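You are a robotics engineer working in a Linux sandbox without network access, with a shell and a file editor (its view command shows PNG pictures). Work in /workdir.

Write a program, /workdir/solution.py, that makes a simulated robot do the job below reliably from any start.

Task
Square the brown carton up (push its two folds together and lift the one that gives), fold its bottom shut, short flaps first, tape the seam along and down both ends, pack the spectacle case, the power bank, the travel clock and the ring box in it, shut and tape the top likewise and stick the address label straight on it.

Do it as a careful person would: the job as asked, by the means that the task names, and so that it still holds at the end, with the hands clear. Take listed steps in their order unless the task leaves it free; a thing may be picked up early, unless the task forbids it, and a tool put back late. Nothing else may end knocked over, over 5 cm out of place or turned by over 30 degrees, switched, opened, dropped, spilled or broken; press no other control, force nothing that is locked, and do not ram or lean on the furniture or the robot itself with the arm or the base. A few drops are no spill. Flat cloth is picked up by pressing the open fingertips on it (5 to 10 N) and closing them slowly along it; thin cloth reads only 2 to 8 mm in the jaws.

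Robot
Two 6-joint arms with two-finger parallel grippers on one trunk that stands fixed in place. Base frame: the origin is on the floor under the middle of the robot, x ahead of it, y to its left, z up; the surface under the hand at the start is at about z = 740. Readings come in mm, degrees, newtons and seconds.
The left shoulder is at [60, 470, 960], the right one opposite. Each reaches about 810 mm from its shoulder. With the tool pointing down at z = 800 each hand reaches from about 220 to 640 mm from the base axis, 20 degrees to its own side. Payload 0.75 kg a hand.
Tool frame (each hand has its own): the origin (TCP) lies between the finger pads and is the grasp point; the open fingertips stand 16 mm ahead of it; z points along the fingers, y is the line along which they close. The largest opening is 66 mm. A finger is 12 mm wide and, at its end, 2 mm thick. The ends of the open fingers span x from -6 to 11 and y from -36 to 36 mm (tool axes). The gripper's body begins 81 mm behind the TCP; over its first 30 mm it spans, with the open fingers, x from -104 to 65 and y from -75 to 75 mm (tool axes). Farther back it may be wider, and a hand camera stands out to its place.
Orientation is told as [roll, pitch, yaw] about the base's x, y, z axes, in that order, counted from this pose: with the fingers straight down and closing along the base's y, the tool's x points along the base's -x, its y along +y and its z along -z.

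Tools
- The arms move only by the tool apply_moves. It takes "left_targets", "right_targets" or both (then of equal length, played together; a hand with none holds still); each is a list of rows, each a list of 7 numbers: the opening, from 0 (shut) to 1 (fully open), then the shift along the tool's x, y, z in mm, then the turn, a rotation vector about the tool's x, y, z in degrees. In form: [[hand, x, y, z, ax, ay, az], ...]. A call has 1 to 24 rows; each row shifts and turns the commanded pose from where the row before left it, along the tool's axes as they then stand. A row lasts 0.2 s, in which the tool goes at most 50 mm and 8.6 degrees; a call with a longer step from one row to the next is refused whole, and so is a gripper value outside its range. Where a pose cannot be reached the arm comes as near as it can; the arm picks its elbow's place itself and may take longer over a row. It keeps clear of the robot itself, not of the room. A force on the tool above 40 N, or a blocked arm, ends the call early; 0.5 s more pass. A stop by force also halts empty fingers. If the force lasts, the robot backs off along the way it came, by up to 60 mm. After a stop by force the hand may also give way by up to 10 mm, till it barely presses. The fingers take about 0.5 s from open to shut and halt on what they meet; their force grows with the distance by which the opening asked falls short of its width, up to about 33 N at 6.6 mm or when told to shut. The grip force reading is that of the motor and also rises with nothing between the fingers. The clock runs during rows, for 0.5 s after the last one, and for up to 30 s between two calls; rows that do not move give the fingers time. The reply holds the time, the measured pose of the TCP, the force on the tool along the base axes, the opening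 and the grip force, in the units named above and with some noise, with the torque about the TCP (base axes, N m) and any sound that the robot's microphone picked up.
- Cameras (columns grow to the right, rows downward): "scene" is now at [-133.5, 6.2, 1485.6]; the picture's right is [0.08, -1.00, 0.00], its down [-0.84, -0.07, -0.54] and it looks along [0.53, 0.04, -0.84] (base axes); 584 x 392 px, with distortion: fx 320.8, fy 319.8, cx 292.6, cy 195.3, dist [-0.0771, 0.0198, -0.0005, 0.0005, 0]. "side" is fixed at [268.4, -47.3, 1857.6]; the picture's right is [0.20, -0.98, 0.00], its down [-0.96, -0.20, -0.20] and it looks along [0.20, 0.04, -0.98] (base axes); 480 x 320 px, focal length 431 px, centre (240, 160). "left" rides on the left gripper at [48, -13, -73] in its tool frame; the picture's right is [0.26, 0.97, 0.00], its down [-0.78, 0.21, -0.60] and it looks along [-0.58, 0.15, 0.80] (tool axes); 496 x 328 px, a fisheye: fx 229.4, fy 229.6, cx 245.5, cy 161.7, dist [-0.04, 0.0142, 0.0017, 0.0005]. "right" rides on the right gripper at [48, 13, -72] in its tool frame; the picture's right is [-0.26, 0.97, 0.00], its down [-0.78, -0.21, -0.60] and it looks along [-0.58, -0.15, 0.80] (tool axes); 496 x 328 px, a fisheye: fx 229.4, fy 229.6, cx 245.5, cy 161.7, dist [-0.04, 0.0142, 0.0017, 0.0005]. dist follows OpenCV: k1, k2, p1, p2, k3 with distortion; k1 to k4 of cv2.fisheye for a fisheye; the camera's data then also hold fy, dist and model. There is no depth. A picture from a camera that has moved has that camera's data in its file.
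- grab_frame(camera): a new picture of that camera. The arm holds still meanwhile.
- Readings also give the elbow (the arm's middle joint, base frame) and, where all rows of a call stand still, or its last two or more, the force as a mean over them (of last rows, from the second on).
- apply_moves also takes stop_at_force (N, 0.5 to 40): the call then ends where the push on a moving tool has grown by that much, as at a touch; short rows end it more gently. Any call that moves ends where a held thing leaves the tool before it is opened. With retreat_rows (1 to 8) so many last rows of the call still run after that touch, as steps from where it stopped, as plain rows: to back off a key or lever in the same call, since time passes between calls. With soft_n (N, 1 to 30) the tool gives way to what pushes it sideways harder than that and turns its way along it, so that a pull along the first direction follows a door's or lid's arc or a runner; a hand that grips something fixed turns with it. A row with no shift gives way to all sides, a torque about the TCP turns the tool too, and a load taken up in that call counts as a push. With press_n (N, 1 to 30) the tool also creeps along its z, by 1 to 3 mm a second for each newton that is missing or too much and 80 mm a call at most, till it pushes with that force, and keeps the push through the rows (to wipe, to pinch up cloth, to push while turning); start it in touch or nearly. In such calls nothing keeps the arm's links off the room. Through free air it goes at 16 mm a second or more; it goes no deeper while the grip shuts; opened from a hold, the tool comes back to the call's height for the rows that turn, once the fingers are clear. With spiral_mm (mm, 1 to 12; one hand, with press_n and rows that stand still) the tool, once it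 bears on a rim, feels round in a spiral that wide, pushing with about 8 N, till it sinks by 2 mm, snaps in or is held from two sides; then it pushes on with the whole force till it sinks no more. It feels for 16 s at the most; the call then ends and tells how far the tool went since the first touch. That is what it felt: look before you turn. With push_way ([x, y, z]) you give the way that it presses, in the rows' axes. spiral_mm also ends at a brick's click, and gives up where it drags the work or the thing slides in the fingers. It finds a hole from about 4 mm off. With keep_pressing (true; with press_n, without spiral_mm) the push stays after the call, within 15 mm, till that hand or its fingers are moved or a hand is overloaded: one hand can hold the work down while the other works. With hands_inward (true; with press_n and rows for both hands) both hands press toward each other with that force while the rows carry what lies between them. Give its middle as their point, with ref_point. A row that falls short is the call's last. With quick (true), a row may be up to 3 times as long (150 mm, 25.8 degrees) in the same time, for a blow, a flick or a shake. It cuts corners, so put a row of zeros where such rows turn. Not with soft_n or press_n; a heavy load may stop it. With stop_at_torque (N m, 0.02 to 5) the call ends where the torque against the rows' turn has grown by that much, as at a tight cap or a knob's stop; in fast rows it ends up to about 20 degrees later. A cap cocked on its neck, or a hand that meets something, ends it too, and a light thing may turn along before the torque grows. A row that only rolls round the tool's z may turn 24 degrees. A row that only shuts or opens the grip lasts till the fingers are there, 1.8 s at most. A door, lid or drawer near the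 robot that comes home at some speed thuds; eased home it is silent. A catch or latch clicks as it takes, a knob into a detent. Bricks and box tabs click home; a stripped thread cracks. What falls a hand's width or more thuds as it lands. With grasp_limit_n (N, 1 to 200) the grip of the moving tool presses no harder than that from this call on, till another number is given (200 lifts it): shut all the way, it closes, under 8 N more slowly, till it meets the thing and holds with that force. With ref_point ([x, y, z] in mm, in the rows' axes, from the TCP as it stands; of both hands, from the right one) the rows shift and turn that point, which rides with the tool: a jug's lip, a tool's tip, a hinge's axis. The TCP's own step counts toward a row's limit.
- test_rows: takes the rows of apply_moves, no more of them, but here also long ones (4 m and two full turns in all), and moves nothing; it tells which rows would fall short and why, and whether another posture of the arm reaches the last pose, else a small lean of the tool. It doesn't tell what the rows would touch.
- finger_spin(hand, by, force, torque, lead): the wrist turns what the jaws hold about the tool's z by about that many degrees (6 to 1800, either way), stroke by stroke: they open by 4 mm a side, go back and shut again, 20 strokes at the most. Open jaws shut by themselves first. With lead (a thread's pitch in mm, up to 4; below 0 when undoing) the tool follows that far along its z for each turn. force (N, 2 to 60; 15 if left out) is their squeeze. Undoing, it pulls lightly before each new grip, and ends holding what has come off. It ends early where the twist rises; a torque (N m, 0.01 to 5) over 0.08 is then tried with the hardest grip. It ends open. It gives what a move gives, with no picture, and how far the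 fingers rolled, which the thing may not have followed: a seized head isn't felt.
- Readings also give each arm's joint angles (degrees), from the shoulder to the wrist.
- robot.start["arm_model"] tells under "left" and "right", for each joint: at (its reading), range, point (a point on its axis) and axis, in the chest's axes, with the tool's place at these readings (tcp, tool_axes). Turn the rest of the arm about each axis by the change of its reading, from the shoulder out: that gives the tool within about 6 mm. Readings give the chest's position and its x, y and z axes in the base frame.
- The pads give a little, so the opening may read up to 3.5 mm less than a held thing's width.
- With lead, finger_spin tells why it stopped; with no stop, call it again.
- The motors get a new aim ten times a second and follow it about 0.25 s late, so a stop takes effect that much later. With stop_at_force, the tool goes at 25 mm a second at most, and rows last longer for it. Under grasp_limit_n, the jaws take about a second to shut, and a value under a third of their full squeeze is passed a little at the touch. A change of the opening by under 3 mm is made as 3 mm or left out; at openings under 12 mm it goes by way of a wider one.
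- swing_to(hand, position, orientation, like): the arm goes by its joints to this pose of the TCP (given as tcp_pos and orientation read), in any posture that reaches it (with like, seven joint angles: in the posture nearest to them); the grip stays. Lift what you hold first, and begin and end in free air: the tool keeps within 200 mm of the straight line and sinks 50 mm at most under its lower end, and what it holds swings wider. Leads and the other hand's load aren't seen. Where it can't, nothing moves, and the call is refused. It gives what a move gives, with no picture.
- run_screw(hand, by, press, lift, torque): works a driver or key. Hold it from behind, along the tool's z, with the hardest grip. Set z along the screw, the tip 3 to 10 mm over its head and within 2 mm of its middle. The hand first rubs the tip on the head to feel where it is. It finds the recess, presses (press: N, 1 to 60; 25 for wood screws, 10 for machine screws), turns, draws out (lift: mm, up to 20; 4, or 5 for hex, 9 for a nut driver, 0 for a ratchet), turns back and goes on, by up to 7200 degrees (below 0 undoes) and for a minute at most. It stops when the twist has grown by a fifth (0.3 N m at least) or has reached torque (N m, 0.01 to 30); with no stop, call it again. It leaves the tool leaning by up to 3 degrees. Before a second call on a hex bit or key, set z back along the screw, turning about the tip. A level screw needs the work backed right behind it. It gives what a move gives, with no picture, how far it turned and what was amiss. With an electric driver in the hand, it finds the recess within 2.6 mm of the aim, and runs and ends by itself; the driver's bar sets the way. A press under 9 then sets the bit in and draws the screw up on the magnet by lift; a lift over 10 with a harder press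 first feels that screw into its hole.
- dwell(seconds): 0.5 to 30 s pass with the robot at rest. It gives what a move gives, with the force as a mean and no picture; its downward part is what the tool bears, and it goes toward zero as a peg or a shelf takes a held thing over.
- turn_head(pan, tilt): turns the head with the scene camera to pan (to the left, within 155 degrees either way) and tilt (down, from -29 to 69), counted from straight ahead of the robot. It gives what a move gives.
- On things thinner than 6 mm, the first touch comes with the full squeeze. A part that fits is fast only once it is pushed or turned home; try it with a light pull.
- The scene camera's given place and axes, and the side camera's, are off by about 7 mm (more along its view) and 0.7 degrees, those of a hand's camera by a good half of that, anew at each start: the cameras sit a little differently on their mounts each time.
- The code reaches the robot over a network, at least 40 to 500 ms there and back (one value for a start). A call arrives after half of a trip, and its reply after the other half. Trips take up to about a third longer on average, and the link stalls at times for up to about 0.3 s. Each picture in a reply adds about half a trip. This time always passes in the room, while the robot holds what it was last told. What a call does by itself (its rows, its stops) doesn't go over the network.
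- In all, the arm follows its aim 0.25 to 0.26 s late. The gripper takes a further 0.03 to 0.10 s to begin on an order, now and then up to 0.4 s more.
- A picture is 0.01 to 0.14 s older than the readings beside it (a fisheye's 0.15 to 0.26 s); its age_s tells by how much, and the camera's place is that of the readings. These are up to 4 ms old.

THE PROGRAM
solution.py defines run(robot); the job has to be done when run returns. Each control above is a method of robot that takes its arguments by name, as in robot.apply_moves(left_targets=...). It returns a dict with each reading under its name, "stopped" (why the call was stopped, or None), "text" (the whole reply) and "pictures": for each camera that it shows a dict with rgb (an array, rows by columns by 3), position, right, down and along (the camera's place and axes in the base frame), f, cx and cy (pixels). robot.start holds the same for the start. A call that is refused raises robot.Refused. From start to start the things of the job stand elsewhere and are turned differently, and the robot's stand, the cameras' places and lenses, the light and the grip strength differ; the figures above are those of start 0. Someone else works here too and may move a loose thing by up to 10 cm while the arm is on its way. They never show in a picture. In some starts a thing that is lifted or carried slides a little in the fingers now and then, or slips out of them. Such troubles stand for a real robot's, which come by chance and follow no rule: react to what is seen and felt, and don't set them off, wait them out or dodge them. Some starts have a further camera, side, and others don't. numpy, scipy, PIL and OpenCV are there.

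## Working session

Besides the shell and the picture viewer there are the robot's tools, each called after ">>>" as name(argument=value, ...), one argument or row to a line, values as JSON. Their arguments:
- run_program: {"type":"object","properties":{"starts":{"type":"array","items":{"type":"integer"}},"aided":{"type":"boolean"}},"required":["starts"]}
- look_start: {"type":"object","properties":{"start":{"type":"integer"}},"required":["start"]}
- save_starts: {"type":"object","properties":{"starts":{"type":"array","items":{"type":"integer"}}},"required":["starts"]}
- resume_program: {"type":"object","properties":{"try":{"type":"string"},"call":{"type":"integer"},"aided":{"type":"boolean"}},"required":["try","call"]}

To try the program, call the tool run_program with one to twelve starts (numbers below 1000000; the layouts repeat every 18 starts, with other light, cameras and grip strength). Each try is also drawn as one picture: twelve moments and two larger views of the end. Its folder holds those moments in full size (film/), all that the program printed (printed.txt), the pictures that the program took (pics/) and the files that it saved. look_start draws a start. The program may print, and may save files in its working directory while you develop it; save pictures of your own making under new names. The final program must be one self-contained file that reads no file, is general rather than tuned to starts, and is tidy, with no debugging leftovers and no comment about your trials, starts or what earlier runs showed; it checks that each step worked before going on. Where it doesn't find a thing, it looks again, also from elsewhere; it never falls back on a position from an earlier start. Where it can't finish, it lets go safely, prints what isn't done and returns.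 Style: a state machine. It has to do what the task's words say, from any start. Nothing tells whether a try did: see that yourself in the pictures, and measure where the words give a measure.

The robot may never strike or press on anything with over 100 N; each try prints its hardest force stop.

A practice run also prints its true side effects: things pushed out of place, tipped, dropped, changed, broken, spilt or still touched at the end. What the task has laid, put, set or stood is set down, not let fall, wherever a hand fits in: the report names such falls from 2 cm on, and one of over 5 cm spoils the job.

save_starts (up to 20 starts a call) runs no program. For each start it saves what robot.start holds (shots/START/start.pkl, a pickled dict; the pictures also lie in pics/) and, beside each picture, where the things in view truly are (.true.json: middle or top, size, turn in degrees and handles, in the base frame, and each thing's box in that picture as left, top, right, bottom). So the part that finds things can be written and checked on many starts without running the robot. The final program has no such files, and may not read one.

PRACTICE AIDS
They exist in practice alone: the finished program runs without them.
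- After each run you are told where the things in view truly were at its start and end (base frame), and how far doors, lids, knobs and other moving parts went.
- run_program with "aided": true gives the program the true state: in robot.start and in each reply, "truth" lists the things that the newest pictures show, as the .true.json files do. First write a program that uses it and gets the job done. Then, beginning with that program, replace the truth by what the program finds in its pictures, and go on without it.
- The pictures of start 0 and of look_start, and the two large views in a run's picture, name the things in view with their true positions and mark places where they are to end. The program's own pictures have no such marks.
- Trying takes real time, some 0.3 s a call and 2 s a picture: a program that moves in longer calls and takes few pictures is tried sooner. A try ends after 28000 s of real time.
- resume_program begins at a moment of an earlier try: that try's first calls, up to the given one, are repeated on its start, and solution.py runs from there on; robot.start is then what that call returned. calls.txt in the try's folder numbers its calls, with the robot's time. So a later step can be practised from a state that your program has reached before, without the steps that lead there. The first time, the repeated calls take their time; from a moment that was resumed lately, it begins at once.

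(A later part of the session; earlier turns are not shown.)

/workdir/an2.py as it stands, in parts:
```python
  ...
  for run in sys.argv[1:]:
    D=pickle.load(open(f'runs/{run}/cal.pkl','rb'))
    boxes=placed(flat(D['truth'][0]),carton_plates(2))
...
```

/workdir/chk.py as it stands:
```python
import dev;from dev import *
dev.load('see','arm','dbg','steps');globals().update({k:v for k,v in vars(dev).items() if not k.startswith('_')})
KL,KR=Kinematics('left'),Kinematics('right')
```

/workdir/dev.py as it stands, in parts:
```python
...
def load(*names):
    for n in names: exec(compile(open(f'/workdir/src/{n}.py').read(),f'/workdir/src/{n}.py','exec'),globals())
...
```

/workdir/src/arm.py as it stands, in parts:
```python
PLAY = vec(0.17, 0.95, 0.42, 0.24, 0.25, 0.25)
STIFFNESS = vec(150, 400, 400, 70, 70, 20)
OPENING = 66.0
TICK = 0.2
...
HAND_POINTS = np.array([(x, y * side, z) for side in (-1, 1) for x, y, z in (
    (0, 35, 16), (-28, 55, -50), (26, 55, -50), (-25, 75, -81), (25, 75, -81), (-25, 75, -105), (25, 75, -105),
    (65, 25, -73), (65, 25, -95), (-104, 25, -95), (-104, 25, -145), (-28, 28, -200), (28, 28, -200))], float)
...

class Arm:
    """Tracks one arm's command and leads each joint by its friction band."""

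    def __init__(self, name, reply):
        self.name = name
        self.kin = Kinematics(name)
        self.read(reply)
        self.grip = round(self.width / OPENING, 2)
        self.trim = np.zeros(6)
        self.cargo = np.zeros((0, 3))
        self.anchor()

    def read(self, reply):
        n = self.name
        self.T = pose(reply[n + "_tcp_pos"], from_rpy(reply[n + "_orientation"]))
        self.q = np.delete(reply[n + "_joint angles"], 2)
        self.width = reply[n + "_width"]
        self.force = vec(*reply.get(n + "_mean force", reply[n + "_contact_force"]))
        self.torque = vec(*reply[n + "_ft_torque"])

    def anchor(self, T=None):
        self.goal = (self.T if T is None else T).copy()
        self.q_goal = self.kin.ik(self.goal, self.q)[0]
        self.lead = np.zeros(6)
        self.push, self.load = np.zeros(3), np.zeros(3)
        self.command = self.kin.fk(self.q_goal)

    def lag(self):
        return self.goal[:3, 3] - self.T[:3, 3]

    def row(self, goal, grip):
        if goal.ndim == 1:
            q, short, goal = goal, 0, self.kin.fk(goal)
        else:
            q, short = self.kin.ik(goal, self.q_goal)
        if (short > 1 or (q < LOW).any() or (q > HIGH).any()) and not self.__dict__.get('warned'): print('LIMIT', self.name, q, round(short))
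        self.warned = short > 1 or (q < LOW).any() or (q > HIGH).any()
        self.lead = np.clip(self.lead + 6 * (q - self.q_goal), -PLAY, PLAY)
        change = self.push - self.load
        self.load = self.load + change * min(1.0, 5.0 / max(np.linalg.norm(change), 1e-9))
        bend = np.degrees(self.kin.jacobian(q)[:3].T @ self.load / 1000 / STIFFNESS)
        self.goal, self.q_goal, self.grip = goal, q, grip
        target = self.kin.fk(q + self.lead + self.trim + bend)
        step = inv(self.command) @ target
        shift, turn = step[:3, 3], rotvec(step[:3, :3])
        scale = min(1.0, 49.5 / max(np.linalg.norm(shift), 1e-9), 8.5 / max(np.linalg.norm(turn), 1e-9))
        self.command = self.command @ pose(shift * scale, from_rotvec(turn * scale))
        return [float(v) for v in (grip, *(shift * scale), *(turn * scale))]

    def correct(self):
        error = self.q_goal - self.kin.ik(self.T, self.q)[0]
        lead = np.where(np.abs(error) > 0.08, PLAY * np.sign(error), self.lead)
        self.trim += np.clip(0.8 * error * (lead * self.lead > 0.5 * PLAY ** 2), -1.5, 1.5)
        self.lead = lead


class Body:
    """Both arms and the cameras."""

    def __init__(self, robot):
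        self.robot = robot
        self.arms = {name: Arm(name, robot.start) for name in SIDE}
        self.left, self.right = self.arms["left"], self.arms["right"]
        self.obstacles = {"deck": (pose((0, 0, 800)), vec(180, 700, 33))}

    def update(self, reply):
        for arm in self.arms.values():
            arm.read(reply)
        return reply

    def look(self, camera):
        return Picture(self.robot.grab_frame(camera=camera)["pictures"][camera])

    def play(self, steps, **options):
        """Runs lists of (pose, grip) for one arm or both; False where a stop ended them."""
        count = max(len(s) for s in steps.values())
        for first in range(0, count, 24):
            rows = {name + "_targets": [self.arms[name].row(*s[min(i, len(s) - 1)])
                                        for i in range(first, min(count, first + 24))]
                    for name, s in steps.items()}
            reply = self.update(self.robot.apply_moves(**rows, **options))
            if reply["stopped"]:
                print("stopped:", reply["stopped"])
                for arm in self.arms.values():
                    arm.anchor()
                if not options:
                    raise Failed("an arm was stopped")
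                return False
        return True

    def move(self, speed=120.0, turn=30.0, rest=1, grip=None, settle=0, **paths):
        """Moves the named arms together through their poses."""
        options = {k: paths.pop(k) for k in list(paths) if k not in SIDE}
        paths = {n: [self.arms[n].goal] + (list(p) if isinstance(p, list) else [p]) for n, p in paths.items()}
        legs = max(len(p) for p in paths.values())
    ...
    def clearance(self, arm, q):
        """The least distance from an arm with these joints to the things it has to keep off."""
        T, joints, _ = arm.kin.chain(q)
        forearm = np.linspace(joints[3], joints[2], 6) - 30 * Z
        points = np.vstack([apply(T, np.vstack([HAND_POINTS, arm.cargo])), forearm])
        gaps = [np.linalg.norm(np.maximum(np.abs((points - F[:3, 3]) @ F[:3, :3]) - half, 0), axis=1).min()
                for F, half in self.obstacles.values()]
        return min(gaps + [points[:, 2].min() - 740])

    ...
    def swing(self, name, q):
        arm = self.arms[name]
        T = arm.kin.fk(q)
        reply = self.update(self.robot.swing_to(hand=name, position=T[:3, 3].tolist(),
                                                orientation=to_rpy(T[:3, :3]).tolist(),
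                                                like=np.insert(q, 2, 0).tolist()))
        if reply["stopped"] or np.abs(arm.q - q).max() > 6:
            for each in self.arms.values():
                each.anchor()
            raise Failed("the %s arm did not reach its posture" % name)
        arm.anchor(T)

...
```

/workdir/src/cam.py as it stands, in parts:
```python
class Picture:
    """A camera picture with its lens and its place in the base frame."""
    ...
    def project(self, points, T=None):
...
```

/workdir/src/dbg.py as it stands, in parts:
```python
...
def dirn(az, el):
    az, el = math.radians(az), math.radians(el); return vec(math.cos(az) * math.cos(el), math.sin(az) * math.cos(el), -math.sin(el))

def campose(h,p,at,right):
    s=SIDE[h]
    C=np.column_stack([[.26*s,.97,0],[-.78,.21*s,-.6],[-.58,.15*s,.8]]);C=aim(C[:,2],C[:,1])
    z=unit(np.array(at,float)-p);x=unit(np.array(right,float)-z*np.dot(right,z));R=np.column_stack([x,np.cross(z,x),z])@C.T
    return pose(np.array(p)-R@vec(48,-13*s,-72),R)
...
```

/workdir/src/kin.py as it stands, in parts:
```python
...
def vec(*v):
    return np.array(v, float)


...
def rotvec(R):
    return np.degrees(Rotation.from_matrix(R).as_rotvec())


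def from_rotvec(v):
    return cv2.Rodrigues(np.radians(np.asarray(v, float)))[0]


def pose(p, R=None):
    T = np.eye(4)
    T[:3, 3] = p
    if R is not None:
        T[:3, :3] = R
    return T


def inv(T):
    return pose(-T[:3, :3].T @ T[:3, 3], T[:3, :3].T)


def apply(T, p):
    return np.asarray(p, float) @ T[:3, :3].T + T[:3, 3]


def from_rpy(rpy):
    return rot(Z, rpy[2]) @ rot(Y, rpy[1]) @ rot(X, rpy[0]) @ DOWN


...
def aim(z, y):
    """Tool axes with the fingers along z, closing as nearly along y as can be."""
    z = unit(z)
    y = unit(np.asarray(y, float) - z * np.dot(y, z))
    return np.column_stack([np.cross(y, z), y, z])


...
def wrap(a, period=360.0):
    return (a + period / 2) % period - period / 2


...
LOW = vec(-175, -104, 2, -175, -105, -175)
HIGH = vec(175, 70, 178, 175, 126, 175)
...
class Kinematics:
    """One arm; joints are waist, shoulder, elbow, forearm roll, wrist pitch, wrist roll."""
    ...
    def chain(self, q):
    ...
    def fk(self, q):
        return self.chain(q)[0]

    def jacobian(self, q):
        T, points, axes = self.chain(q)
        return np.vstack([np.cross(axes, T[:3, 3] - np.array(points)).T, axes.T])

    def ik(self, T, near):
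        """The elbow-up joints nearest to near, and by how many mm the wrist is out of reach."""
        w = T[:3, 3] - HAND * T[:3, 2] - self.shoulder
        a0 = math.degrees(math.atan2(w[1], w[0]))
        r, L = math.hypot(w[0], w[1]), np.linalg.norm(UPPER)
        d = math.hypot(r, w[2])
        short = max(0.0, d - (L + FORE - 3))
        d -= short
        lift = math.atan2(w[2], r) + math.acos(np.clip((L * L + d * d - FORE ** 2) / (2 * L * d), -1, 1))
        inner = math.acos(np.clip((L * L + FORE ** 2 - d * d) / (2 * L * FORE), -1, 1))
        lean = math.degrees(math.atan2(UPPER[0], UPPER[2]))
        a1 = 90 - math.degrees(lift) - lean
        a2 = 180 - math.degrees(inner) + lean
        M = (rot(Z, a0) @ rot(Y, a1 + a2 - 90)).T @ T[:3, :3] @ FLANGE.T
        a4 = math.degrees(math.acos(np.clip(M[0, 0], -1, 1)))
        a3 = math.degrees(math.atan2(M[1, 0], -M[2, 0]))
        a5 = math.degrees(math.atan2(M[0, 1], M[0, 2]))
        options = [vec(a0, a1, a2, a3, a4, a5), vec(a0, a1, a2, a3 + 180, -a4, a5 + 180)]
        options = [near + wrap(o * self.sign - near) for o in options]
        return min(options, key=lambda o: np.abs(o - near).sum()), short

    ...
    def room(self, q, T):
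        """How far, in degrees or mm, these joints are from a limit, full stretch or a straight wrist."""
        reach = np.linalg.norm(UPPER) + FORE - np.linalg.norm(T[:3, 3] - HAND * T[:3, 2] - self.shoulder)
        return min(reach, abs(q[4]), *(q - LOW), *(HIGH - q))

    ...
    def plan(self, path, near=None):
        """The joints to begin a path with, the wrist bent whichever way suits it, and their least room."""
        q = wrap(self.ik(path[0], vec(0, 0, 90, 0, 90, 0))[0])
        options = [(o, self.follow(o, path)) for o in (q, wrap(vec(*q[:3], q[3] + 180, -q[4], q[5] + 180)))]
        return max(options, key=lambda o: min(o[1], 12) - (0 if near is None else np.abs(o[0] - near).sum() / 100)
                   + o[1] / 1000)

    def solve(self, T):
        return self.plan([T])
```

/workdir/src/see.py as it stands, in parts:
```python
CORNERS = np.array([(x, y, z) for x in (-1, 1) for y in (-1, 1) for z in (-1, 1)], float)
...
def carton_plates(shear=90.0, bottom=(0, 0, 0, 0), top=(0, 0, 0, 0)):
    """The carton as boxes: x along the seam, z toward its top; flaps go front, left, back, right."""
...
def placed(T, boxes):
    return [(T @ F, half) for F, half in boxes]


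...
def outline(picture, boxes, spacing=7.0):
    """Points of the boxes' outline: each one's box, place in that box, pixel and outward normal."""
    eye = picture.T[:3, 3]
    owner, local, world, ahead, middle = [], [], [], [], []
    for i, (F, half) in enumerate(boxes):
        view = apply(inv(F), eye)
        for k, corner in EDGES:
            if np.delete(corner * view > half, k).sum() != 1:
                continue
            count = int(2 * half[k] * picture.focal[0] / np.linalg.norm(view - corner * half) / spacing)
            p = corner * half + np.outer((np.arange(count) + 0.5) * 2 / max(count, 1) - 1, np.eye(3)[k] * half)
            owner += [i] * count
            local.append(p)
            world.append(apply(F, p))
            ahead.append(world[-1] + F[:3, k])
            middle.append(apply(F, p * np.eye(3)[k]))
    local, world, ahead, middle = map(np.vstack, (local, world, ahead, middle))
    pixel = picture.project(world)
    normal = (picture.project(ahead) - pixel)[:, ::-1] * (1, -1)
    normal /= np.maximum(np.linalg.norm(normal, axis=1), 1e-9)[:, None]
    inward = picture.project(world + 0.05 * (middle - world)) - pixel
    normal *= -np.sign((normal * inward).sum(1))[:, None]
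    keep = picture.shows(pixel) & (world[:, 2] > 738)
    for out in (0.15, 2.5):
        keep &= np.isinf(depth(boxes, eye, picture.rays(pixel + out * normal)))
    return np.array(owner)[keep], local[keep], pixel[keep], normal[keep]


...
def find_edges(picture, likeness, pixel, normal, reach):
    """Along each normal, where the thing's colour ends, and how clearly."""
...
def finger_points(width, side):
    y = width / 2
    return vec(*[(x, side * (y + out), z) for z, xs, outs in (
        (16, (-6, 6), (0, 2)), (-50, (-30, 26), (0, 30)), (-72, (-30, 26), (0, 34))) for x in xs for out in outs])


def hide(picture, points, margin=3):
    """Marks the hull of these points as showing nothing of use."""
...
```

View /workdir/v/m.png

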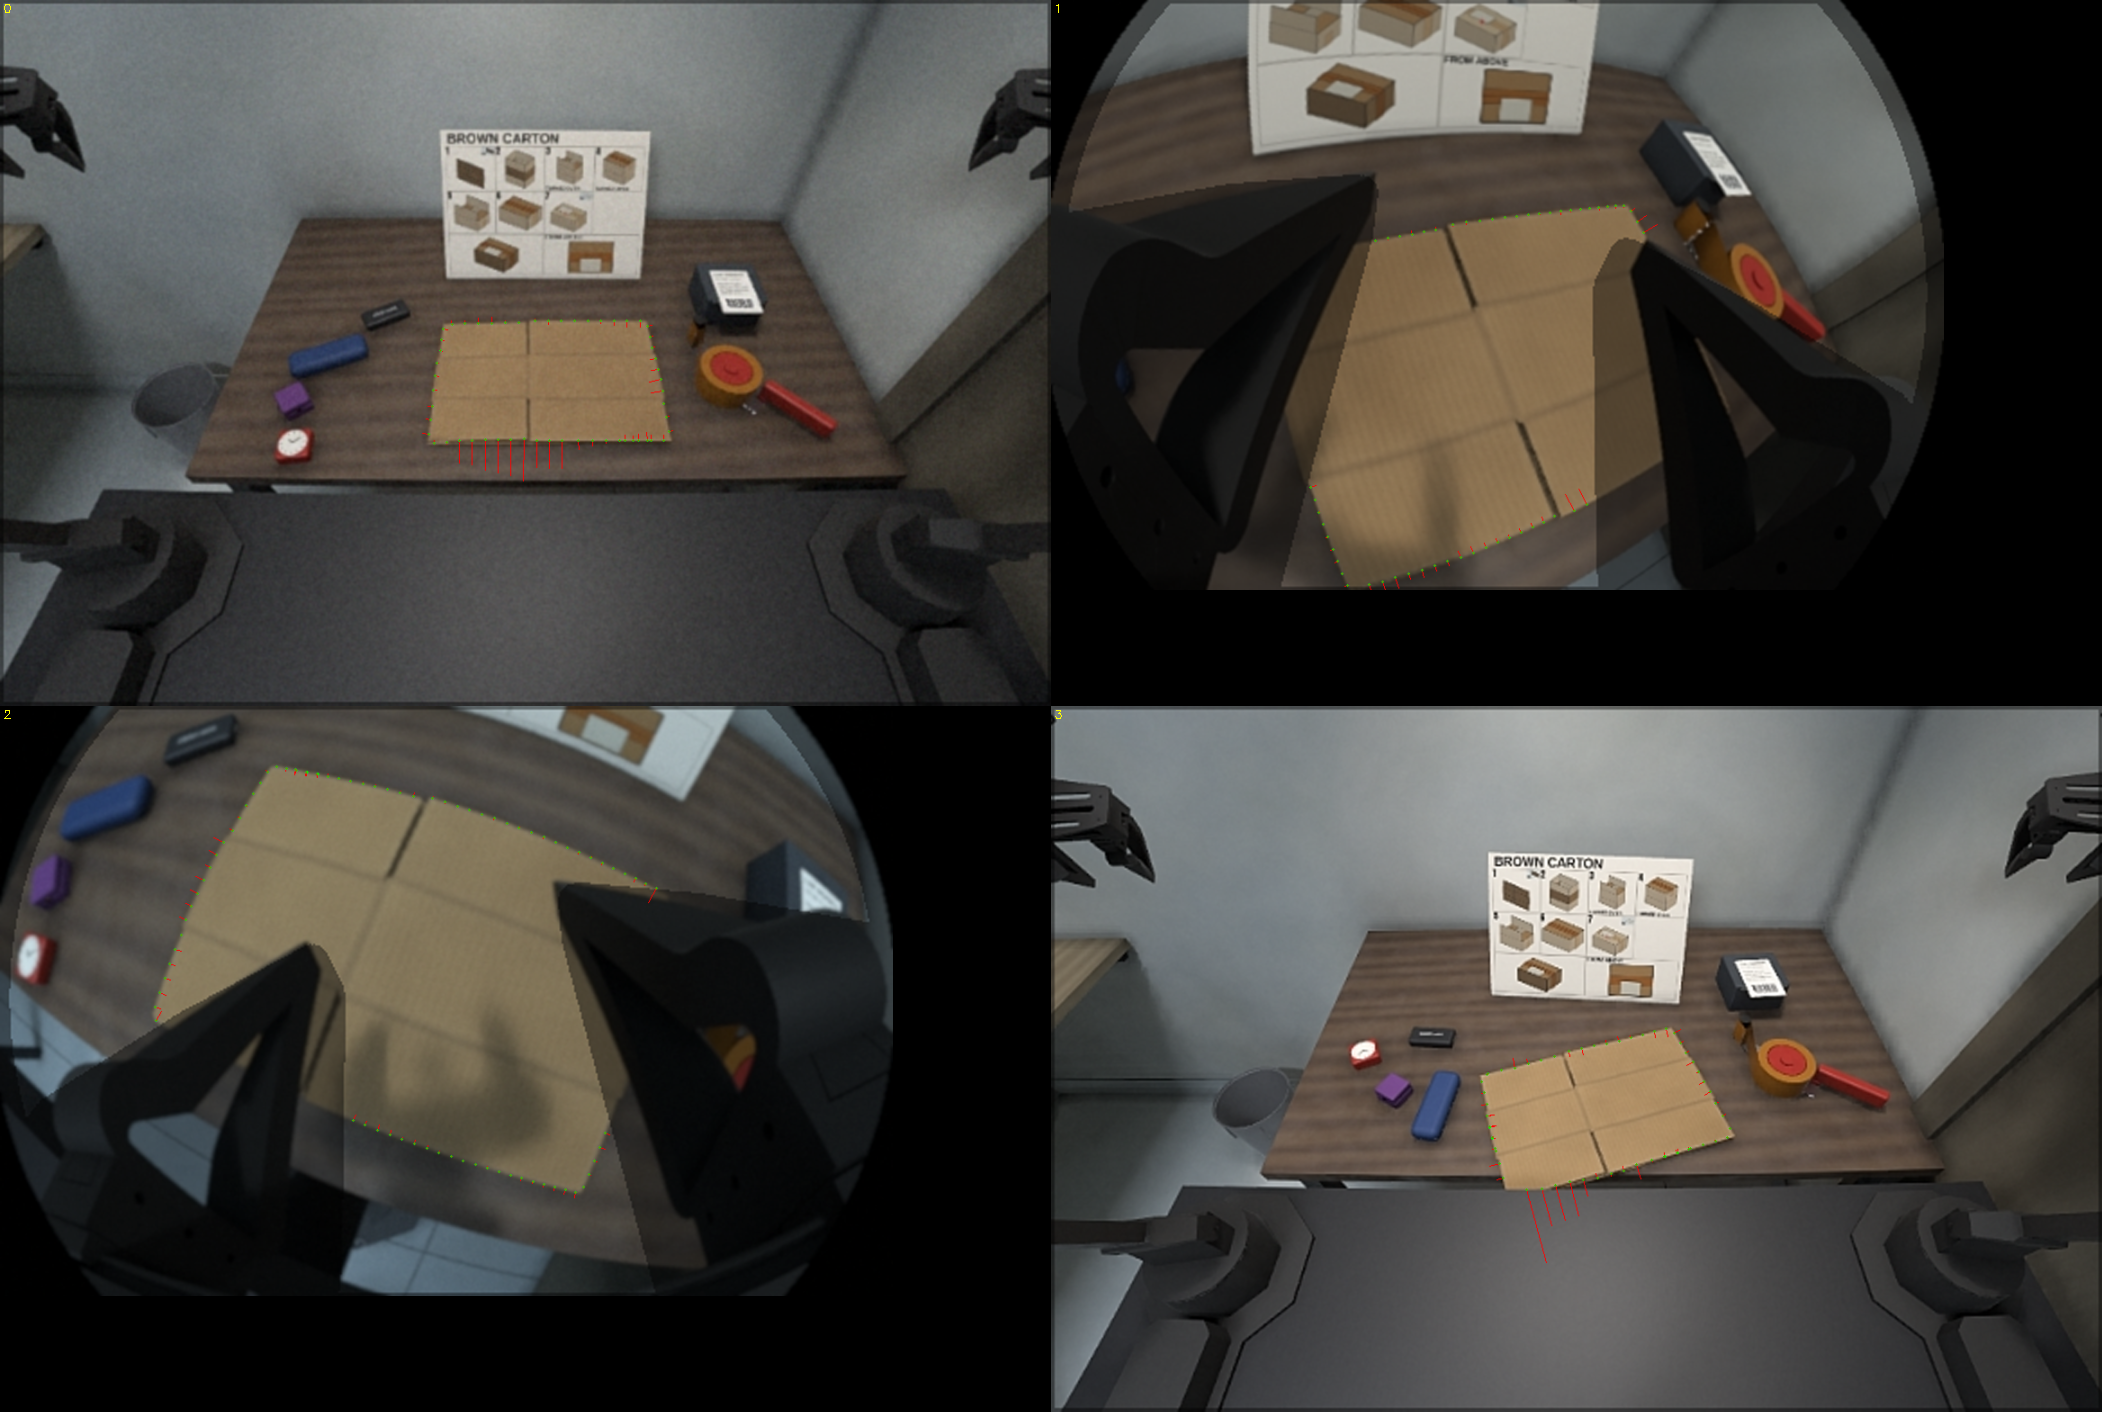

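```bash
cd /workdir && cat > an3.py <<'E'
from chk import *
def grav(K,q):
    T,pts,ax=K.chain(q);pts=np.array(pts)
    hand=apply(T,(-5,0,-110));fore=(pts[2]+pts[3])/2;up=(pts[1]+pts[2])/2
    g=np.zeros(6)
    for m,p,n in((.85,hand,6),(.9,fore,3),(.8,up,2)):
        g[:n]+=(np.cross(p-pts[:n],-Z*9.81*m)*ax[:n]).sum(1)/1000
    return g
S=[]
for run in sys.argv[1:]:
    D=pickle.load(open(f'runs/{run}/fit.pkl','rb'))
    for n,K in(('left',KL),('right',KR)):
        E=[d for d in D['log'] if d['arm']==n]
        for d in E:
            d['P']=Picture(d['pic']);d['qq']=K.ik(d['T'],d['q'])[0];d['M']=inv(K.fk(d['qq']))@d['fit']['T0'];d['g']=grav(K,d['qq'])
            k=abs(d['fit']['e'])<.6
            for x in('W','px','n'): d[x]=d['fit'][x][k]
        S.append((run,n,K,E))
def res(K,E,x,per=False):
    out=[]
    for d in E:
        dq=x[:6]+x[12:18]*d['g']+x[18:24]*np.tanh(d['g']/.1)+x[24:30]*d['sg']
        T=K.fk(d['qq']+dq)@d['M']@pose(x[6:9],from_rotvec(x[9:12]))
        out.append(((d['P'].project(d['W'],T)-d['px'])*d['n']).sum(1))
    return out if per else np.concatenate(out)
for run,n,K,E in S:
  print(run,n)
  for m in(12,18,24,30):
    sig=np.r_[[2]*6,[4]*3,[.4]*3,[1]*6,[1]*6,[1]*6][:m]
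    r=least_squares(lambda x:np.r_[res(K,E,np.r_[x,np.zeros(30-m)]),x/sig*2],np.zeros(m),loss='soft_l1',f_scale=1,x_scale=sig)
    x=np.r_[r.x,np.zeros(30-m)];e=res(K,E,x,True)
    print(' ',m,'rms %.2f'%np.sqrt(np.mean(np.concatenate(e)**2)),*[x[i:i+6] for i in range(0,m,6)])
  print('   ',np.array([np.sqrt(np.mean(a**2)) for a in e]).round(1))
print(np.array([d['g'] for d in E[::2]]))
E
time python3 an3.py 054_start10 054_start16
```

```text
054_start10 left
  12 rms 0.65 [-1.3 -0.2  0.2  1.9  2.  -3.8] [-2.9  1.1  4.9  0.2  0.3  0.5]
  18 rms 0.58 [-1.2  1.1 -0.2  1.9  2.2 -3.8] [-2.5  1.9  1.  -0.   0.2  0.4] [-0.  -0.1 -0.1 -0.8 -0.5  0.2]
  24 rms 0.58 [-1.2  1.  -0.2  1.9  2.2 -3.9] [-2.5  2.   0.9 -0.   0.2  0.4] [ 0.  -0.1 -0.1 -0.8 -0.5  0. ] [ 0.   0.2 -0.  -0.  -0.   0.2]
  30 rms 0.58 [-1.2  1.  -0.2  1.9  2.2 -3.9] [-2.5  2.   0.9 -0.   0.2  0.4] [-0.  -0.1 -0.1 -0.8 -0.5  0. ] [ 0.   0.2 -0.  -0.  -0.   0.2] [-0.  0.  0.  0. -0.  0.]
    [0.9 0.9 0.4 0.4 0.9 1.  0.4 0.4 0.4 0.4 0.5 0.5 0.5 0.5 0.4 0.4 0.4 0.5 0.6 0.7 0.4 0.4 0.7 0.6]
054_start10 right
  12 rms 0.62 [-0.2  0.1  0.2  0.7 -0.5  0.7] [ 4.   2.7 -7.8 -0.2 -0.6 -0.1]
  18 rms 0.60 [-0.2 -0.4  0.5  0.7 -0.5  0.6] [ 3.9  2.3 -6.5 -0.2 -0.6 -0.1] [ 0.   0.  -0.   0.3  0.3 -0. ]
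  24 rms 0.60 [-0.2 -0.3  0.4  0.7 -0.5  0.6] [ 3.9  2.5 -6.6 -0.1 -0.6 -0.1] [-0.   0.  -0.   0.4 -0.1  0. ] [-0.  -0.1  0.1 -0.   0.1  0. ]
  30 rms 0.59 [-0.2 -0.3  0.3  0.7 -0.5  0.6] [ 4.   2.5 -6.6 -0.1 -0.6 -0.1] [ 0.   0.   0.   0.4 -0.1  0. ] [ 0.  -0.1  0.1 -0.   0.1  0.1] [-0. -0. -0.  0.  0. -0.]
    [0.6 0.6 0.8 0.8 0.4 0.4 0.4 0.5 0.8 0.8 0.5 0.5 0.6 0.5 0.5 0.6 0.8 0.7 0.7 0.6 0.5 0.6 0.4 0.3]
054_start16 left
  12 rms 0.58 [ 0.5  0.2  0.3 -0.8 -1.6 -1. ] [ 1.8  1.7 -4.9 -0.  -0.6 -0.2]
  18 rms 0.53 [ 0.5 -0.2  0.7 -0.8 -1.6 -1. ] [ 1.7  1.1 -4.5 -0.1 -0.6 -0.2] [-0.   0.  -0.1  0.1 -0.1 -0.4]
  24 rms 0.53 [ 0.5 -0.1  0.6 -0.8 -1.6 -1. ] [ 1.6  1.3 -4.6 -0.1 -0.6 -0.2] [-0.   0.  -0.1  0.2 -0.2 -0. ] [-0.  -0.   0.1 -0.   0.1 -0.5]
  30 rms 0.53 [ 0.5 -0.1  0.6 -0.8 -1.6 -1. ] [ 1.6  1.3 -4.6 -0.1 -0.6 -0.2] [ 0.   0.  -0.1  0.2 -0.2 -0. ] [ 0.  -0.   0.1 -0.   0.1 -0.5] [ 0.  0. -0.  0. -0. -0.]
    [0.5 0.5 0.7 0.5 0.5 0.4 0.3 0.3 0.4 0.4 0.5 0.5 0.5 0.6 0.5 0.5 0.6 0.6 1.  0.8 0.4 0.4 0.4 0.5]
054_start16 right
  12 rms 0.77 [ 0.3 -0.1  0.4 -2.1  0.2 -0.5] [ 6.5 -2.8  5.2 -0.1 -0.4 -0.5]
  18 rms 0.68 [ 0.3  0.8  0.1 -2.2  0.4 -0.5] [ 6.4 -2.9  3.7 -0.3 -0.3 -0.4] [-0.  -0.1 -0.1 -0.4 -0.  -0.3]
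  24 rms 0.65 [ 0.3  0.7  0.  -2.2  0.4 -0.5] [ 6.3 -2.8  3.1 -0.3 -0.3 -0.4] [ 0.  -0.1 -0.  -0.  -0.3 -0. ] [-0.   0.1  0.  -0.1  0.1 -0.5]
  30 rms 0.65 [ 0.3  0.7  0.  -2.2  0.4 -0.5] [ 6.3 -2.8  3.1 -0.3 -0.3 -0.4] [-0.  -0.1 -0.  -0.  -0.3 -0. ] [-0.   0.1  0.  -0.1  0.1 -0.5] [-0.  0.  0.  0.  0. -0.]
    [0.9 0.7 0.6 0.4 0.4 0.4 0.6 0.6 0.6 0.6 0.8 0.4 0.5 0.5 1.2 1.3 0.6 0.5 0.5 0.6 0.4 0.4 0.6 0.6]
[[ 0.   8.2  3.7 -0.1  0.1 -0. ]
 [ 0.   7.9  3.8  0.5 -0.1  0. ]
 [ 0.   8.6  3.5 -0.2 -0.2  0. ]
 [ 0.   8.7  3.8  0.3 -0.  -0. ]
 [ 0.   8.3  3.6  0.4 -0.1 -0. ]
 [ 0.   6.7  2.4 -0.5 -0.5  0. ]
 [ 0.   8.1  3.4 -0.5 -0.3  0. ]
 [ 0.   4.1  3.3  0.1  0.3 -0. ]
 [ 0.   3.2  3.8 -0.2  0.   0. ]
 [ 0.   7.4  3.6  0.2 -0.2 -0. ]
 [ 0.   9.   3.6 -0.6 -0.2 -0. ]
 [ 0.   6.5  3.9 -0.   0.3  0. ]]
real	0m15.160s
user	0m28.184s
sys	0m0.296s
```

```bash
cd /workdir
cat > an4.py <<'E'
from chk import *
src=open('an3.py').read();exec(src[src.index('def grav'):src.index('S=[]')])
np.set_printoptions(precision=3)
rows=[]
for run in('054_start10','054_start16'):
  D=pickle.load(open(f'runs/{run}/cal.pkl','rb'))['log']
  for n,K in(('left',KL),('right',KR)):
    for d in D:
        if d['arm']!=n: continue
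        qq=K.ik(d['cmd'],d['q'])[0];qa=K.ik(d['T'],d['q'])[0]
        rows.append(dict(e=qq-qa,e2=qq-d['q'],g=grav(K,qa),sg=d['sg'],F=d['F'],J=K.jacobian(qa),run=run+n))
G,SG=np.array([r['g'] for r in rows]),np.array([r['sg'] for r in rows])
for key in('e','e2'):
  E=np.array([r[key] for r in rows])
  for j in range(6):
    A=np.column_stack([np.ones(len(E)),G[:,j],SG[:,j],SG[:,j]*abs(G[:,j])]);x=np.linalg.lstsq(A,E[:,j],rcond=None)[0];res=E[:,j]-A@x
    print(key,j,x,'res %.2f'%res.std(),[round(res[i*24:i*24+24].mean(),2) for i in range(4)],[round((res*SG[:,j])[i*24:i*24+24].mean(),2) for i in range(4)])
F=np.array([r['F'] for r in rows]).ravel()
for name,M in(('pinv3',lambda J:np.linalg.pinv(J[:3].T/1000)),('inv6',lambda J:np.linalg.inv(np.vstack([J[:3]/1000,J[3:]]).T)[:3]),('first3',lambda J:np.c_[np.linalg.inv(J[:3,:3].T/1000),np.zeros((3,3))])):
    A=np.vstack([np.c_[M(r['J'])*np.radians(r['sg']),M(r['J'])*r['sg']*abs(r['g'])] for r in rows]);x=np.linalg.lstsq(A,-F,rcond=None)[0];print(name,np.radians(x[:6]),x[6:],(A@x+F).std(),F.std())
E
python3 an4.py
```

```text
e 0 [0.002 0.    0.129 0.   ] res 0.09 [np.float64(-0.02), np.float64(0.05), np.float64(-0.01), np.float64(-0.01)] [np.float64(0.03), np.float64(0.02), np.float64(-0.03), np.float64(-0.02)]
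e 1 [-0.293 -0.136  0.39   0.09 ] res 0.16 [np.float64(-0.01), np.float64(0.01), np.float64(0.02), np.float64(-0.02)] [np.float64(-0.04), np.float64(0.07), np.float64(-0.02), np.float64(-0.01)]
e 2 [ 0.401 -0.239  0.539 -0.048] res 0.26 [np.float64(0.0), np.float64(-0.05), np.float64(-0.01), np.float64(0.05)] [np.float64(0.04), np.float64(0.01), np.float64(-0.07), np.float64(0.02)]
e 3 [-0.017 -0.508  0.058  0.197] res 0.22 [np.float64(0.04), np.float64(-0.04), np.float64(-0.03), np.float64(0.02)] [np.float64(-0.0), np.float64(-0.01), np.float64(0.01), np.float64(0.0)]
e 4 [ 0.073 -0.144  0.222 -0.047] res 0.22 [np.float64(0.06), np.float64(0.03), np.float64(-0.09), np.float64(0.01)] [np.float64(0.03), np.float64(-0.03), np.float64(-0.04), np.float64(0.04)]
e 5 [ 0.018 -3.526  0.154 -0.972] res 0.26 [np.float64(0.03), np.float64(0.06), np.float64(0.07), np.float64(-0.16)] [np.float64(-0.0), np.float64(-0.04), np.float64(0.0), np.float64(0.03)]
e2 0 [0.004 0.    0.125 0.   ] res 0.09 [np.float64(-0.02), np.float64(0.05), np.float64(-0.01), np.float64(-0.02)] [np.float64(0.01), np.float64(0.01), np.float64(-0.0), np.float64(-0.02)]
e2 1 [-0.317 -0.134  0.39   0.089] res 0.15 [np.float64(-0.01), np.float64(0.02), np.float64(0.02), np.float64(-0.03)] [np.float64(-0.03), np.float64(0.07), np.float64(-0.02), np.float64(-0.01)]
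e2 2 [ 0.491 -0.262  0.5   -0.04 ] res 0.23 [np.float64(0.01), np.float64(-0.06), np.float64(-0.01), np.float64(0.06)] [np.float64(0.05), np.float64(-0.02), np.float64(-0.05), np.float64(0.03)]
e2 3 [-0.005 -0.437  0.051  0.201] res 0.20 [np.float64(0.04), np.float64(-0.03), np.float64(-0.05), np.float64(0.04)] [np.float64(-0.0), np.float64(-0.02), np.float64(-0.0), np.float64(0.02)]
e2 4 [ 0.074 -0.029  0.223 -0.059] res 0.22 [np.float64(0.07), np.float64(0.02), np.float64(-0.09), np.float64(0.0)] [np.float64(0.03), np.float64(-0.01), np.float64(-0.05), np.float64(0.03)]
e2 5 [ 0.05  -2.984  0.177 -2.739] res 0.26 [np.float64(0.04), np.float64(0.05), np.float64(0.08), np.float64(-0.17)] [np.float64(0.02), np.float64(-0.04), np.float64(0.01), np.float64(0.01)]
pinv3 [ 0.604 -0.98  -2.143  2.417 -0.759 -0.   ] [-0.     0.467  1.261 -8.674  1.971  0.   ] 3.4997068467744787 6.328178575733426
inv6 [ 0.162  1.709  1.597 -0.039  0.181  0.111] [ 0.     0.03  -0.157  0.291  0.367 -1.722] 1.8843711566338135 6.328178575733426
first3 [ 0.455 -0.327  0.125 -0.     0.     0.   ] [0.    0.331 0.366 0.    0.    0.   ] 2.8927668510343216 6.328178575733426
```

```bash
cd /workdir && cat >> an4.py <<'E'
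E=np.array([r['e'] for r in rows]);JJ=np.array([r['J'] for r in rows])
def model(x): return -G*x[:6]+x[6:12]+SG*(x[12:18]+x[18:24]*abs(G))
def cart(x):
    e=np.einsum('nij,nj->ni',JJ,np.radians(E-model(x)));return e*vec(1,1,1,100,100,100)
x0=np.r_[0,.135,.135,.5,.5,2,np.zeros(6),.13,.39,.2,.1,.2,.15,0,.09,.05,.1,.1,0]
r=least_squares(lambda x:np.r_[cart(x).ravel(),(x-x0)/np.r_[1,.1,.1,.5,.5,2,[.1]*6,[.2]*6,[.05]*6]*1.5],x0);print(r.x.reshape(4,6));e=cart(r.x);print(e.std(0),np.abs(e).max(0))
res=E-model(r.x);print(np.corrcoef(res.T).round(2));print('pair corr',[(np.corrcoef(res[::2,j],res[1::2,j])[0,1]).round(2) for j in range(6)])
E
python3 an4.py | tail -13
```

```text
first3 [ 0.455 -0.327  0.125 -0.     0.     0.   ] [0.    0.331 0.366 0.    0.    0.   ] 2.8927668510343216 6.328178575733426
[[ 0.     0.168  0.117  0.596  0.386  1.949]
 [ 0.005 -0.076  0.017  0.022  0.012 -0.016]
 [ 0.143  0.393  0.209  0.093  0.132  0.168]
 [ 0.     0.087  0.037  0.1    0.094 -0.   ]]
[0.563 0.542 0.794 0.24  0.297 0.268] [1.342 1.253 2.207 0.608 0.986 0.81 ]
[[ 1.   -0.05  0.11  0.   -0.11  0.15]
 [-0.05  1.   -0.8   0.17  0.52 -0.02]
 [ 0.11 -0.8   1.   -0.05 -0.63 -0.05]
 [ 0.    0.17 -0.05  1.    0.01 -0.7 ]
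 [-0.11  0.52 -0.63  0.01  1.    0.11]
 [ 0.15 -0.02 -0.05 -0.7   0.11  1.  ]]
pair corr [np.float64(0.1), np.float64(0.39), np.float64(0.4), np.float64(-0.11), np.float64(0.29), np.float64(0.04)]
```

```bash
cd /workdir && cp -r src src_old && python3 - <<'E'
s=open('src/kin.py').read()
s=s.replace('''    def ik(self, T, near):''','''    def effort(self, q, loads):
        """The joint torques that bear the arm itself and these forces, given with their places on the tool."""
        T, points, axes = self.chain(q)
        acting = [(apply(T, (-5, 0, -110)), 8.3 * Z, 6), ((points[2] + points[3]) / 2, 8.8 * Z, 3),
                  ((points[1] + points[2]) / 2, 7.8 * Z, 2)] + [(apply(T, p), force, 6) for p, force in loads]
        return sum((np.cross(p - np.array(points), force) * axes).sum(1) * (np.arange(6) < joints)
                   for p, force, joints in acting) / 1000

    def ik(self, T, near):''')
s=s[:s.index("\n    def solve(")]
open('src/kin.py','w').write(s)

s=open('src/arm.py').read()
s=s.replace('''PLAY = vec(0.17, 0.95, 0.42, 0.24, 0.25, 0.25)
STIFFNESS = vec(150, 400, 400, 70, 70, 20)
''','''GIVE = vec(0.38, 0.172, 0.12, 0.6, 0.55, 2.0)
PLAY = vec(0.14, 0.39, 0.21, 0.09, 0.13, 0.17)
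RUB = vec(0.08, 0.087, 0.037, 0.1, 0.1, 0.2)
''')
a=s.index('class Arm:');b=s.index('class Body:')
s=s[:a]+'''class Arm:
    """One arm in true coordinates: its commands allow for the joints' offsets, sag and friction."""

    def __init__(self, name, reply):
        self.name = name
        self.kin = Kinematics(name)
        self.offset, self.mount = np.zeros(6), np.eye(4)
        self.read(reply)
        self.grip = round(self.width / OPENING, 2)
        self.carry()
        self.anchor(self.sensed)

    def read(self, reply):
        n = self.name
        self.sensed = pose(reply[n + "_tcp_pos"], from_rpy(reply[n + "_orientation"]))
        self.angles = np.delete(reply[n + "_joint angles"], 2)
        self.q = self.angles + self.offset
        self.T = self.kin.fk(self.q) @ inv(self.kin.fk(self.angles)) @ self.sensed
        self.width = reply[n + "_width"]
        self.force = vec(*reply.get(n + "_mean force", reply[n + "_contact_force"]))

    def carry(self, weight=0.0, middle=(0, 0, 0), points=(), contact=(0, 0, 16)):
        """Notes what the hand holds: its weight and middle, its outer points and where it touches the work."""
        self.weight, self.middle, self.contact = weight, vec(*middle), vec(*contact)
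        self.cargo = np.reshape(points, (-1, 3))

    def anchor(self, command):
        self.command = command.copy()
        self.goal, self.q_goal = self.T.copy(), self.q.copy()
        self.push, self.load = np.zeros(3), np.zeros(3)
        self.trim, self.lead = np.zeros(6), np.zeros(6)
        self.bent = self.kin.ik(command, self.angles)[0] + self.offset

    def lag(self):
        return self.goal[:3, 3] - self.T[:3, 3]

    def row(self, goal, grip):
        if goal.ndim == 1:
            q, short, goal = goal, 0, self.kin.fk(goal)
        else:
            q, short = self.kin.ik(goal, self.q_goal)
        if (short > 1 or (q < LOW).any() or (q > HIGH).any()) and not self.__dict__.get('warned'): print('LIMIT', self.name, q, round(short))
        self.warned = short > 1 or (q < LOW).any() or (q > HIGH).any()
        change = self.push - self.load
        self.load = self.load + change * min(1.0, 5.0 / max(np.linalg.norm(change), 1e-9))
        torque = self.kin.effort(q, [(self.middle, self.weight * Z), (self.contact, self.load)])
        bent, band = q + GIVE * torque + self.trim, PLAY + RUB * np.abs(torque)
        self.lead = np.clip(self.lead + 6 * (bent - self.bent) / band, -1, 1)
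        self.goal, self.q_goal, self.bent, self.grip = goal, q, bent, grip
        step = inv(self.command) @ self.kin.fk(bent + self.lead * band - self.offset)
        shift, turn = step[:3, 3], rotvec(step[:3, :3])
        scale = min(1.0, 49.5 / max(np.linalg.norm(shift), 1e-9), 8.5 / max(np.linalg.norm(turn), 1e-9))
        self.command = self.command @ pose(shift * scale, from_rotvec(turn * scale))
        return [float(v) for v in (grip, *(shift * scale), *(turn * scale))]

    def correct(self):
        self.trim += np.clip(0.7 * (self.q_goal - self.kin.ik(self.T, self.q)[0]), -1, 1)


'''+s[b:]
s=s.replace('''                for arm in self.arms.values():
                    arm.anchor()
''','''                for arm in self.arms.values():
                    arm.anchor(arm.sensed)
''')
s=s.replace('''        T = arm.kin.fk(q)
        reply''','''        aimed = q + GIVE * arm.kin.effort(q, [(arm.middle, arm.weight * Z)]) - arm.offset
        T = arm.kin.fk(aimed)
        reply''').replace("like=np.insert(q, 2, 0)","like=np.insert(aimed, 2, 0)").replace("each.anchor()","each.anchor(each.sensed)")
s=s.replace('''    def look(self, camera):
        return Picture(self.robot.grab_frame(camera=camera)["pictures"][camera])
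''','''    def look(self, camera):
        """A new picture, with the camera's corrected place and the arms blanked out."""
        picture = Picture(self.update(self.robot.grab_frame(camera=camera))["pictures"][camera])
        picture.camera, picture.given = camera, picture.T
        if camera in self.arms:
            arm = self.arms[camera]
            picture.angles = arm.angles
            picture.given = inv(arm.kin.fk(arm.angles)) @ picture.T
            picture.T = arm.kin.fk(arm.q) @ picture.given @ arm.mount
        else:
            picture.T = picture.T @ self.head
        for arm in self.arms.values():
            T, joints, _ = arm.kin.chain(arm.q)
            for side in (-1, 1):
                hide(picture, apply(T, finger_points(arm.width, side)), 7 if arm.name == camera else 3)
            for part in arm.held:
                hide(picture, apply(T, part))
            if arm.name != camera:
                hide(picture, apply(T, HAND_POINTS[HAND_POINTS[:, 2] < -60]))
                for a, b in (joints[1:3], joints[2:4]):
                    for p in np.linspace(a, b, 5):
                        hide(picture, p + 42 * CORNERS)
        return picture
''')
s=s.replace('''        self.obstacles = {''','''        self.head = np.eye(4)
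        self.obstacles = {''')
s=s.replace('''    def carry(self, weight=0.0, middle=(0, 0, 0), points=(), contact=(0, 0, 16)):
        """Notes what the hand holds: its weight and middle, its outer points and where it touches the work."""
        self.weight, self.middle, self.contact = weight, vec(*middle), vec(*contact)
        self.cargo = np.reshape(points, (-1, 3))
''','''    def carry(self, weight=0.0, middle=(0, 0, 0), held=(), contact=(0, 0, 16)):
        """Notes what the hand holds: its weight and middle, its parts' corners and where it touches the work."""
        self.weight, self.middle, self.held, self.contact = weight, vec(*middle), list(held), vec(*contact)
''').replace("np.vstack([HAND_POINTS, arm.cargo])","np.vstack([HAND_POINTS, *arm.held])")
open('src/arm.py','w').write(s)

s=open('src/see.py').read()
s=s.replace('''(16, (-6, 6), (0, 2)), (-50, (-30, 26), (0, 30)), (-72, (-30, 26), (0, 34)))''','''(17, (-6, 9), (0, 3)), (-50, (-28, 28), (0, 30)), (-68, (-28, 28), (0, 34)))''')
s=s.replace('''    local, world, ahead, middle = map(np.vstack, (local, world, ahead, middle))
''','''    local, world, ahead, middle = map(np.vstack, (local, world, ahead, middle))
    if not len(local):
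        return np.zeros(0, int), local, local[:, :2], local[:, :2]
''')
s+='''

def nudge(x):
    return pose(x[:3], from_rotvec(x[3:6]))


class Fit:
    """Fits a model's outline to pictures; model(x) gives its boxes and the cameras' poses, or None for those."""

    def __init__(self, model, views, start, spread, reaches=(12, 6, 3, 3), prior=None):
        self.model, self.views = model, views
        self.x, spread = vec(*start), vec(*spread)
        prior = self.x.copy() if prior is None else prior
        for reach in reaches:
            self.measure(reach)
            base = self.misses(self.x)
            J = np.column_stack([(self.misses(self.x + 0.02 * d) - base) / 0.02 for d in np.diag(spread)])
            step = np.zeros(len(spread))
            for scale in np.geomspace(reach / 2, max(0.5, reach / 8), 6):
                weight = 2 / (1 + ((base + J @ step) / scale) ** 2) / max(1.0, scale) ** 2
                H = J.T @ (J * weight[:, None]) + np.eye(len(spread))
                step = np.linalg.solve(H, (prior - self.x) / spread - J.T @ (weight * base))
            self.x += step * spread
        self.doubt = spread * np.sqrt(np.diag(np.linalg.inv(H)))
        self.errors = self.misses(self.x)
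        self.agreed = int((np.abs(self.errors) < 1.2).sum())
        self.share = self.agreed / max(self.expected, 1)

    def measure(self, reach):
        boxes, cameras = self.model(self.x)
        self.marks, self.expected = [], 0
        for i, (picture, likeness) in enumerate(self.views):
            picture.T = picture.T if cameras is None else cameras[i]
            owner, local, pixel, normal = outline(picture, boxes, 7.0 if picture.fisheye else 4.0)
            offset, step = find_edges(picture, likeness, pixel, normal, reach) if len(owner) else (owner, owner)
            keep = step > 0.35
            self.expected += (step != 0).sum()
            self.marks.append((owner[keep], local[keep], (pixel + offset[:, None] * normal)[keep], normal[keep]))

    def misses(self, x):
        boxes, cameras = self.model(x)
        frames = np.array([F for F, _ in boxes])
        misses = []
        for i, (owner, local, pixel, normal) in enumerate(self.marks):
            points = np.einsum("nij,nj->ni", frames[owner, :3, :3], local) + frames[owner, :3, 3]
            seen = self.views[i][0].project(points, None if cameras is None else cameras[i])
            misses.append(((seen - pixel) * normal).sum(1))
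        return np.concatenate(misses)
'''
open('src/see.py','w').write(s)
E
cat > design.py <<'E'
from chk import *
D=pickle.load(open('runs/054_start10/cal.pkl','rb'))['log']
pic=D[1]['pic'];M=inv(D[1]['T'])@Picture(pic).T
rng=np.random.default_rng(0);K=KL
class A: kin=K;held=[]
class Bd: obstacles={'deck':(pose((0,0,800)),vec(180,700,33)),'leaflet':(pose((850,0,900)),vec(150,400,170)),'t':(pose((500,0,770)),vec(500,700,70))}
mid=vec(435,0,748)
boxes=placed(pose(mid,np.column_stack([Y,Z,X])),carton_plates(2))
cam=lambda q,x:K.fk(q+x[:6])@M@nudge(x[6:12])
sig=np.r_[[1,.5,.5,2,2,2],[4]*3,[.4]*3]
C=[]
while len(C)<500:
    d=dirn(rng.uniform(-180,180),rng.uniform(25,90));p=mid-d*rng.uniform(270,420)
    T=campose('left',p,mid+rng.normal(0,45,3)*vec(1,1,0),rng.normal(size=3))
    q=wrap(K.ik(T,vec(0,0,90,0,90,0))[0])
    if q[4]<0:q=wrap(vec(*q[:3],q[3]+180,-q[4],q[5]+180))
    if not(K.room(q,T)>20 and q[4]>25 and abs(q[3])<110 and abs(q[5])<150 and Body.clearance(Bd,A,q)>40 and p[1]>-150): continue
    P=Picture(pic);P.T=cam(q,np.zeros(12))
    for s in(-1,1): hide(P,apply(T,finger_points(66,s)),12)
    o,l,px,n=outline(P,boxes);W=np.array([apply(boxes[i][0],a) for i,a in zip(o,l)])
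    if len(W)<70: continue
    f=lambda x:((P.project(W,cam(q,x)@nudge(x[12:]))-px)*n).sum(1)
    s=np.r_[sig,[1.]*3,[.15]*3];J=np.column_stack([f(.01*d)/.01 for d in np.diag(s)])/1.0
    H=J.T@J;H[12:,12:]+=np.eye(6);C.append((q,H[:12,:12]-H[:12,12:]@np.linalg.solve(H[12:,12:],H[12:,:12])))
Q=np.zeros((12,12));n=0
while n<100:
    T=pose((rng.uniform(250,600),rng.uniform(-150,450),rng.uniform(760,1050)),aim(dirn(rng.uniform(-120,60),rng.uniform(0,90)),rng.normal(size=3)));q,room=K.plan([T])
    if room>10:
        J=K.jacobian(q)*np.radians(sig[:6]);J[3:]*=60;Q[:6,:6]+=J.T@J/100;n+=1
cost=lambda S:np.trace(Q@np.linalg.inv(np.eye(12)+sum(C[i][1] for i in S)))**.5
for N in(4,6,8):
    S=list(range(N))
    for it in range(4):
        for k in range(N): S[k]=min((i for i in range(len(C)) if i not in S[:k]+S[k+1:]),key=lambda i:cost(S[:k]+[i]+S[k+1:]))
    print(N,cost(S))
    for q in sorted((C[i][0] for i in S),key=lambda q:q[5]): print('   ',q.round().astype(int).tolist(),K.fk(q)[:3,3].round())
E
python3 design.py
```

```text
4 1.2572485031915168
    [75, 26, 95, -69, 44, -147] [327. -18. 937.]
    [18, 41, 67, 44, 104, -38] [435. 204. 934.]
    [84, 46, 67, -54, 105, -15] [264.  50. 928.]
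    [23, 18, 108, 77, 30, 144] [498. 177. 930.]
6 1.0708011156829265
    [93, 16, 114, -84, 60, -117] [211.  25. 964.]
    [18, 41, 67, 44, 104, -38] [435. 204. 934.]
    [84, 46, 67, -54, 105, -15] [264.  50. 928.]
    [78, 43, 54, -21, 88, 78] [241. -33. 915.]
    [29, 39, 73, 57, 80, 89] [425.  82. 931.]
    [31, 20, 108, 85, 26, 136] [471. 118. 923.]
8 0.9536240735332109
    [75, 37, 76, -62, 72, -124] [358.   8. 940.]
    [93, 16, 114, -84, 60, -117] [211.  25. 964.]
    [18, 41, 67, 44, 104, -38] [435. 204. 934.]
    [84, 46, 67, -54, 105, -15] [264.  50. 928.]
    [39, 34, 75, 45, 83, 5] [344.  60. 942.]
    [78, 43, 54, -21, 88, 78] [241. -33. 915.]
    [11, 11, 126, 105, 44, 94] [470. 252. 940.]
    [15, 42, 70, 62, 70, 130] [552. 166. 923.]
```

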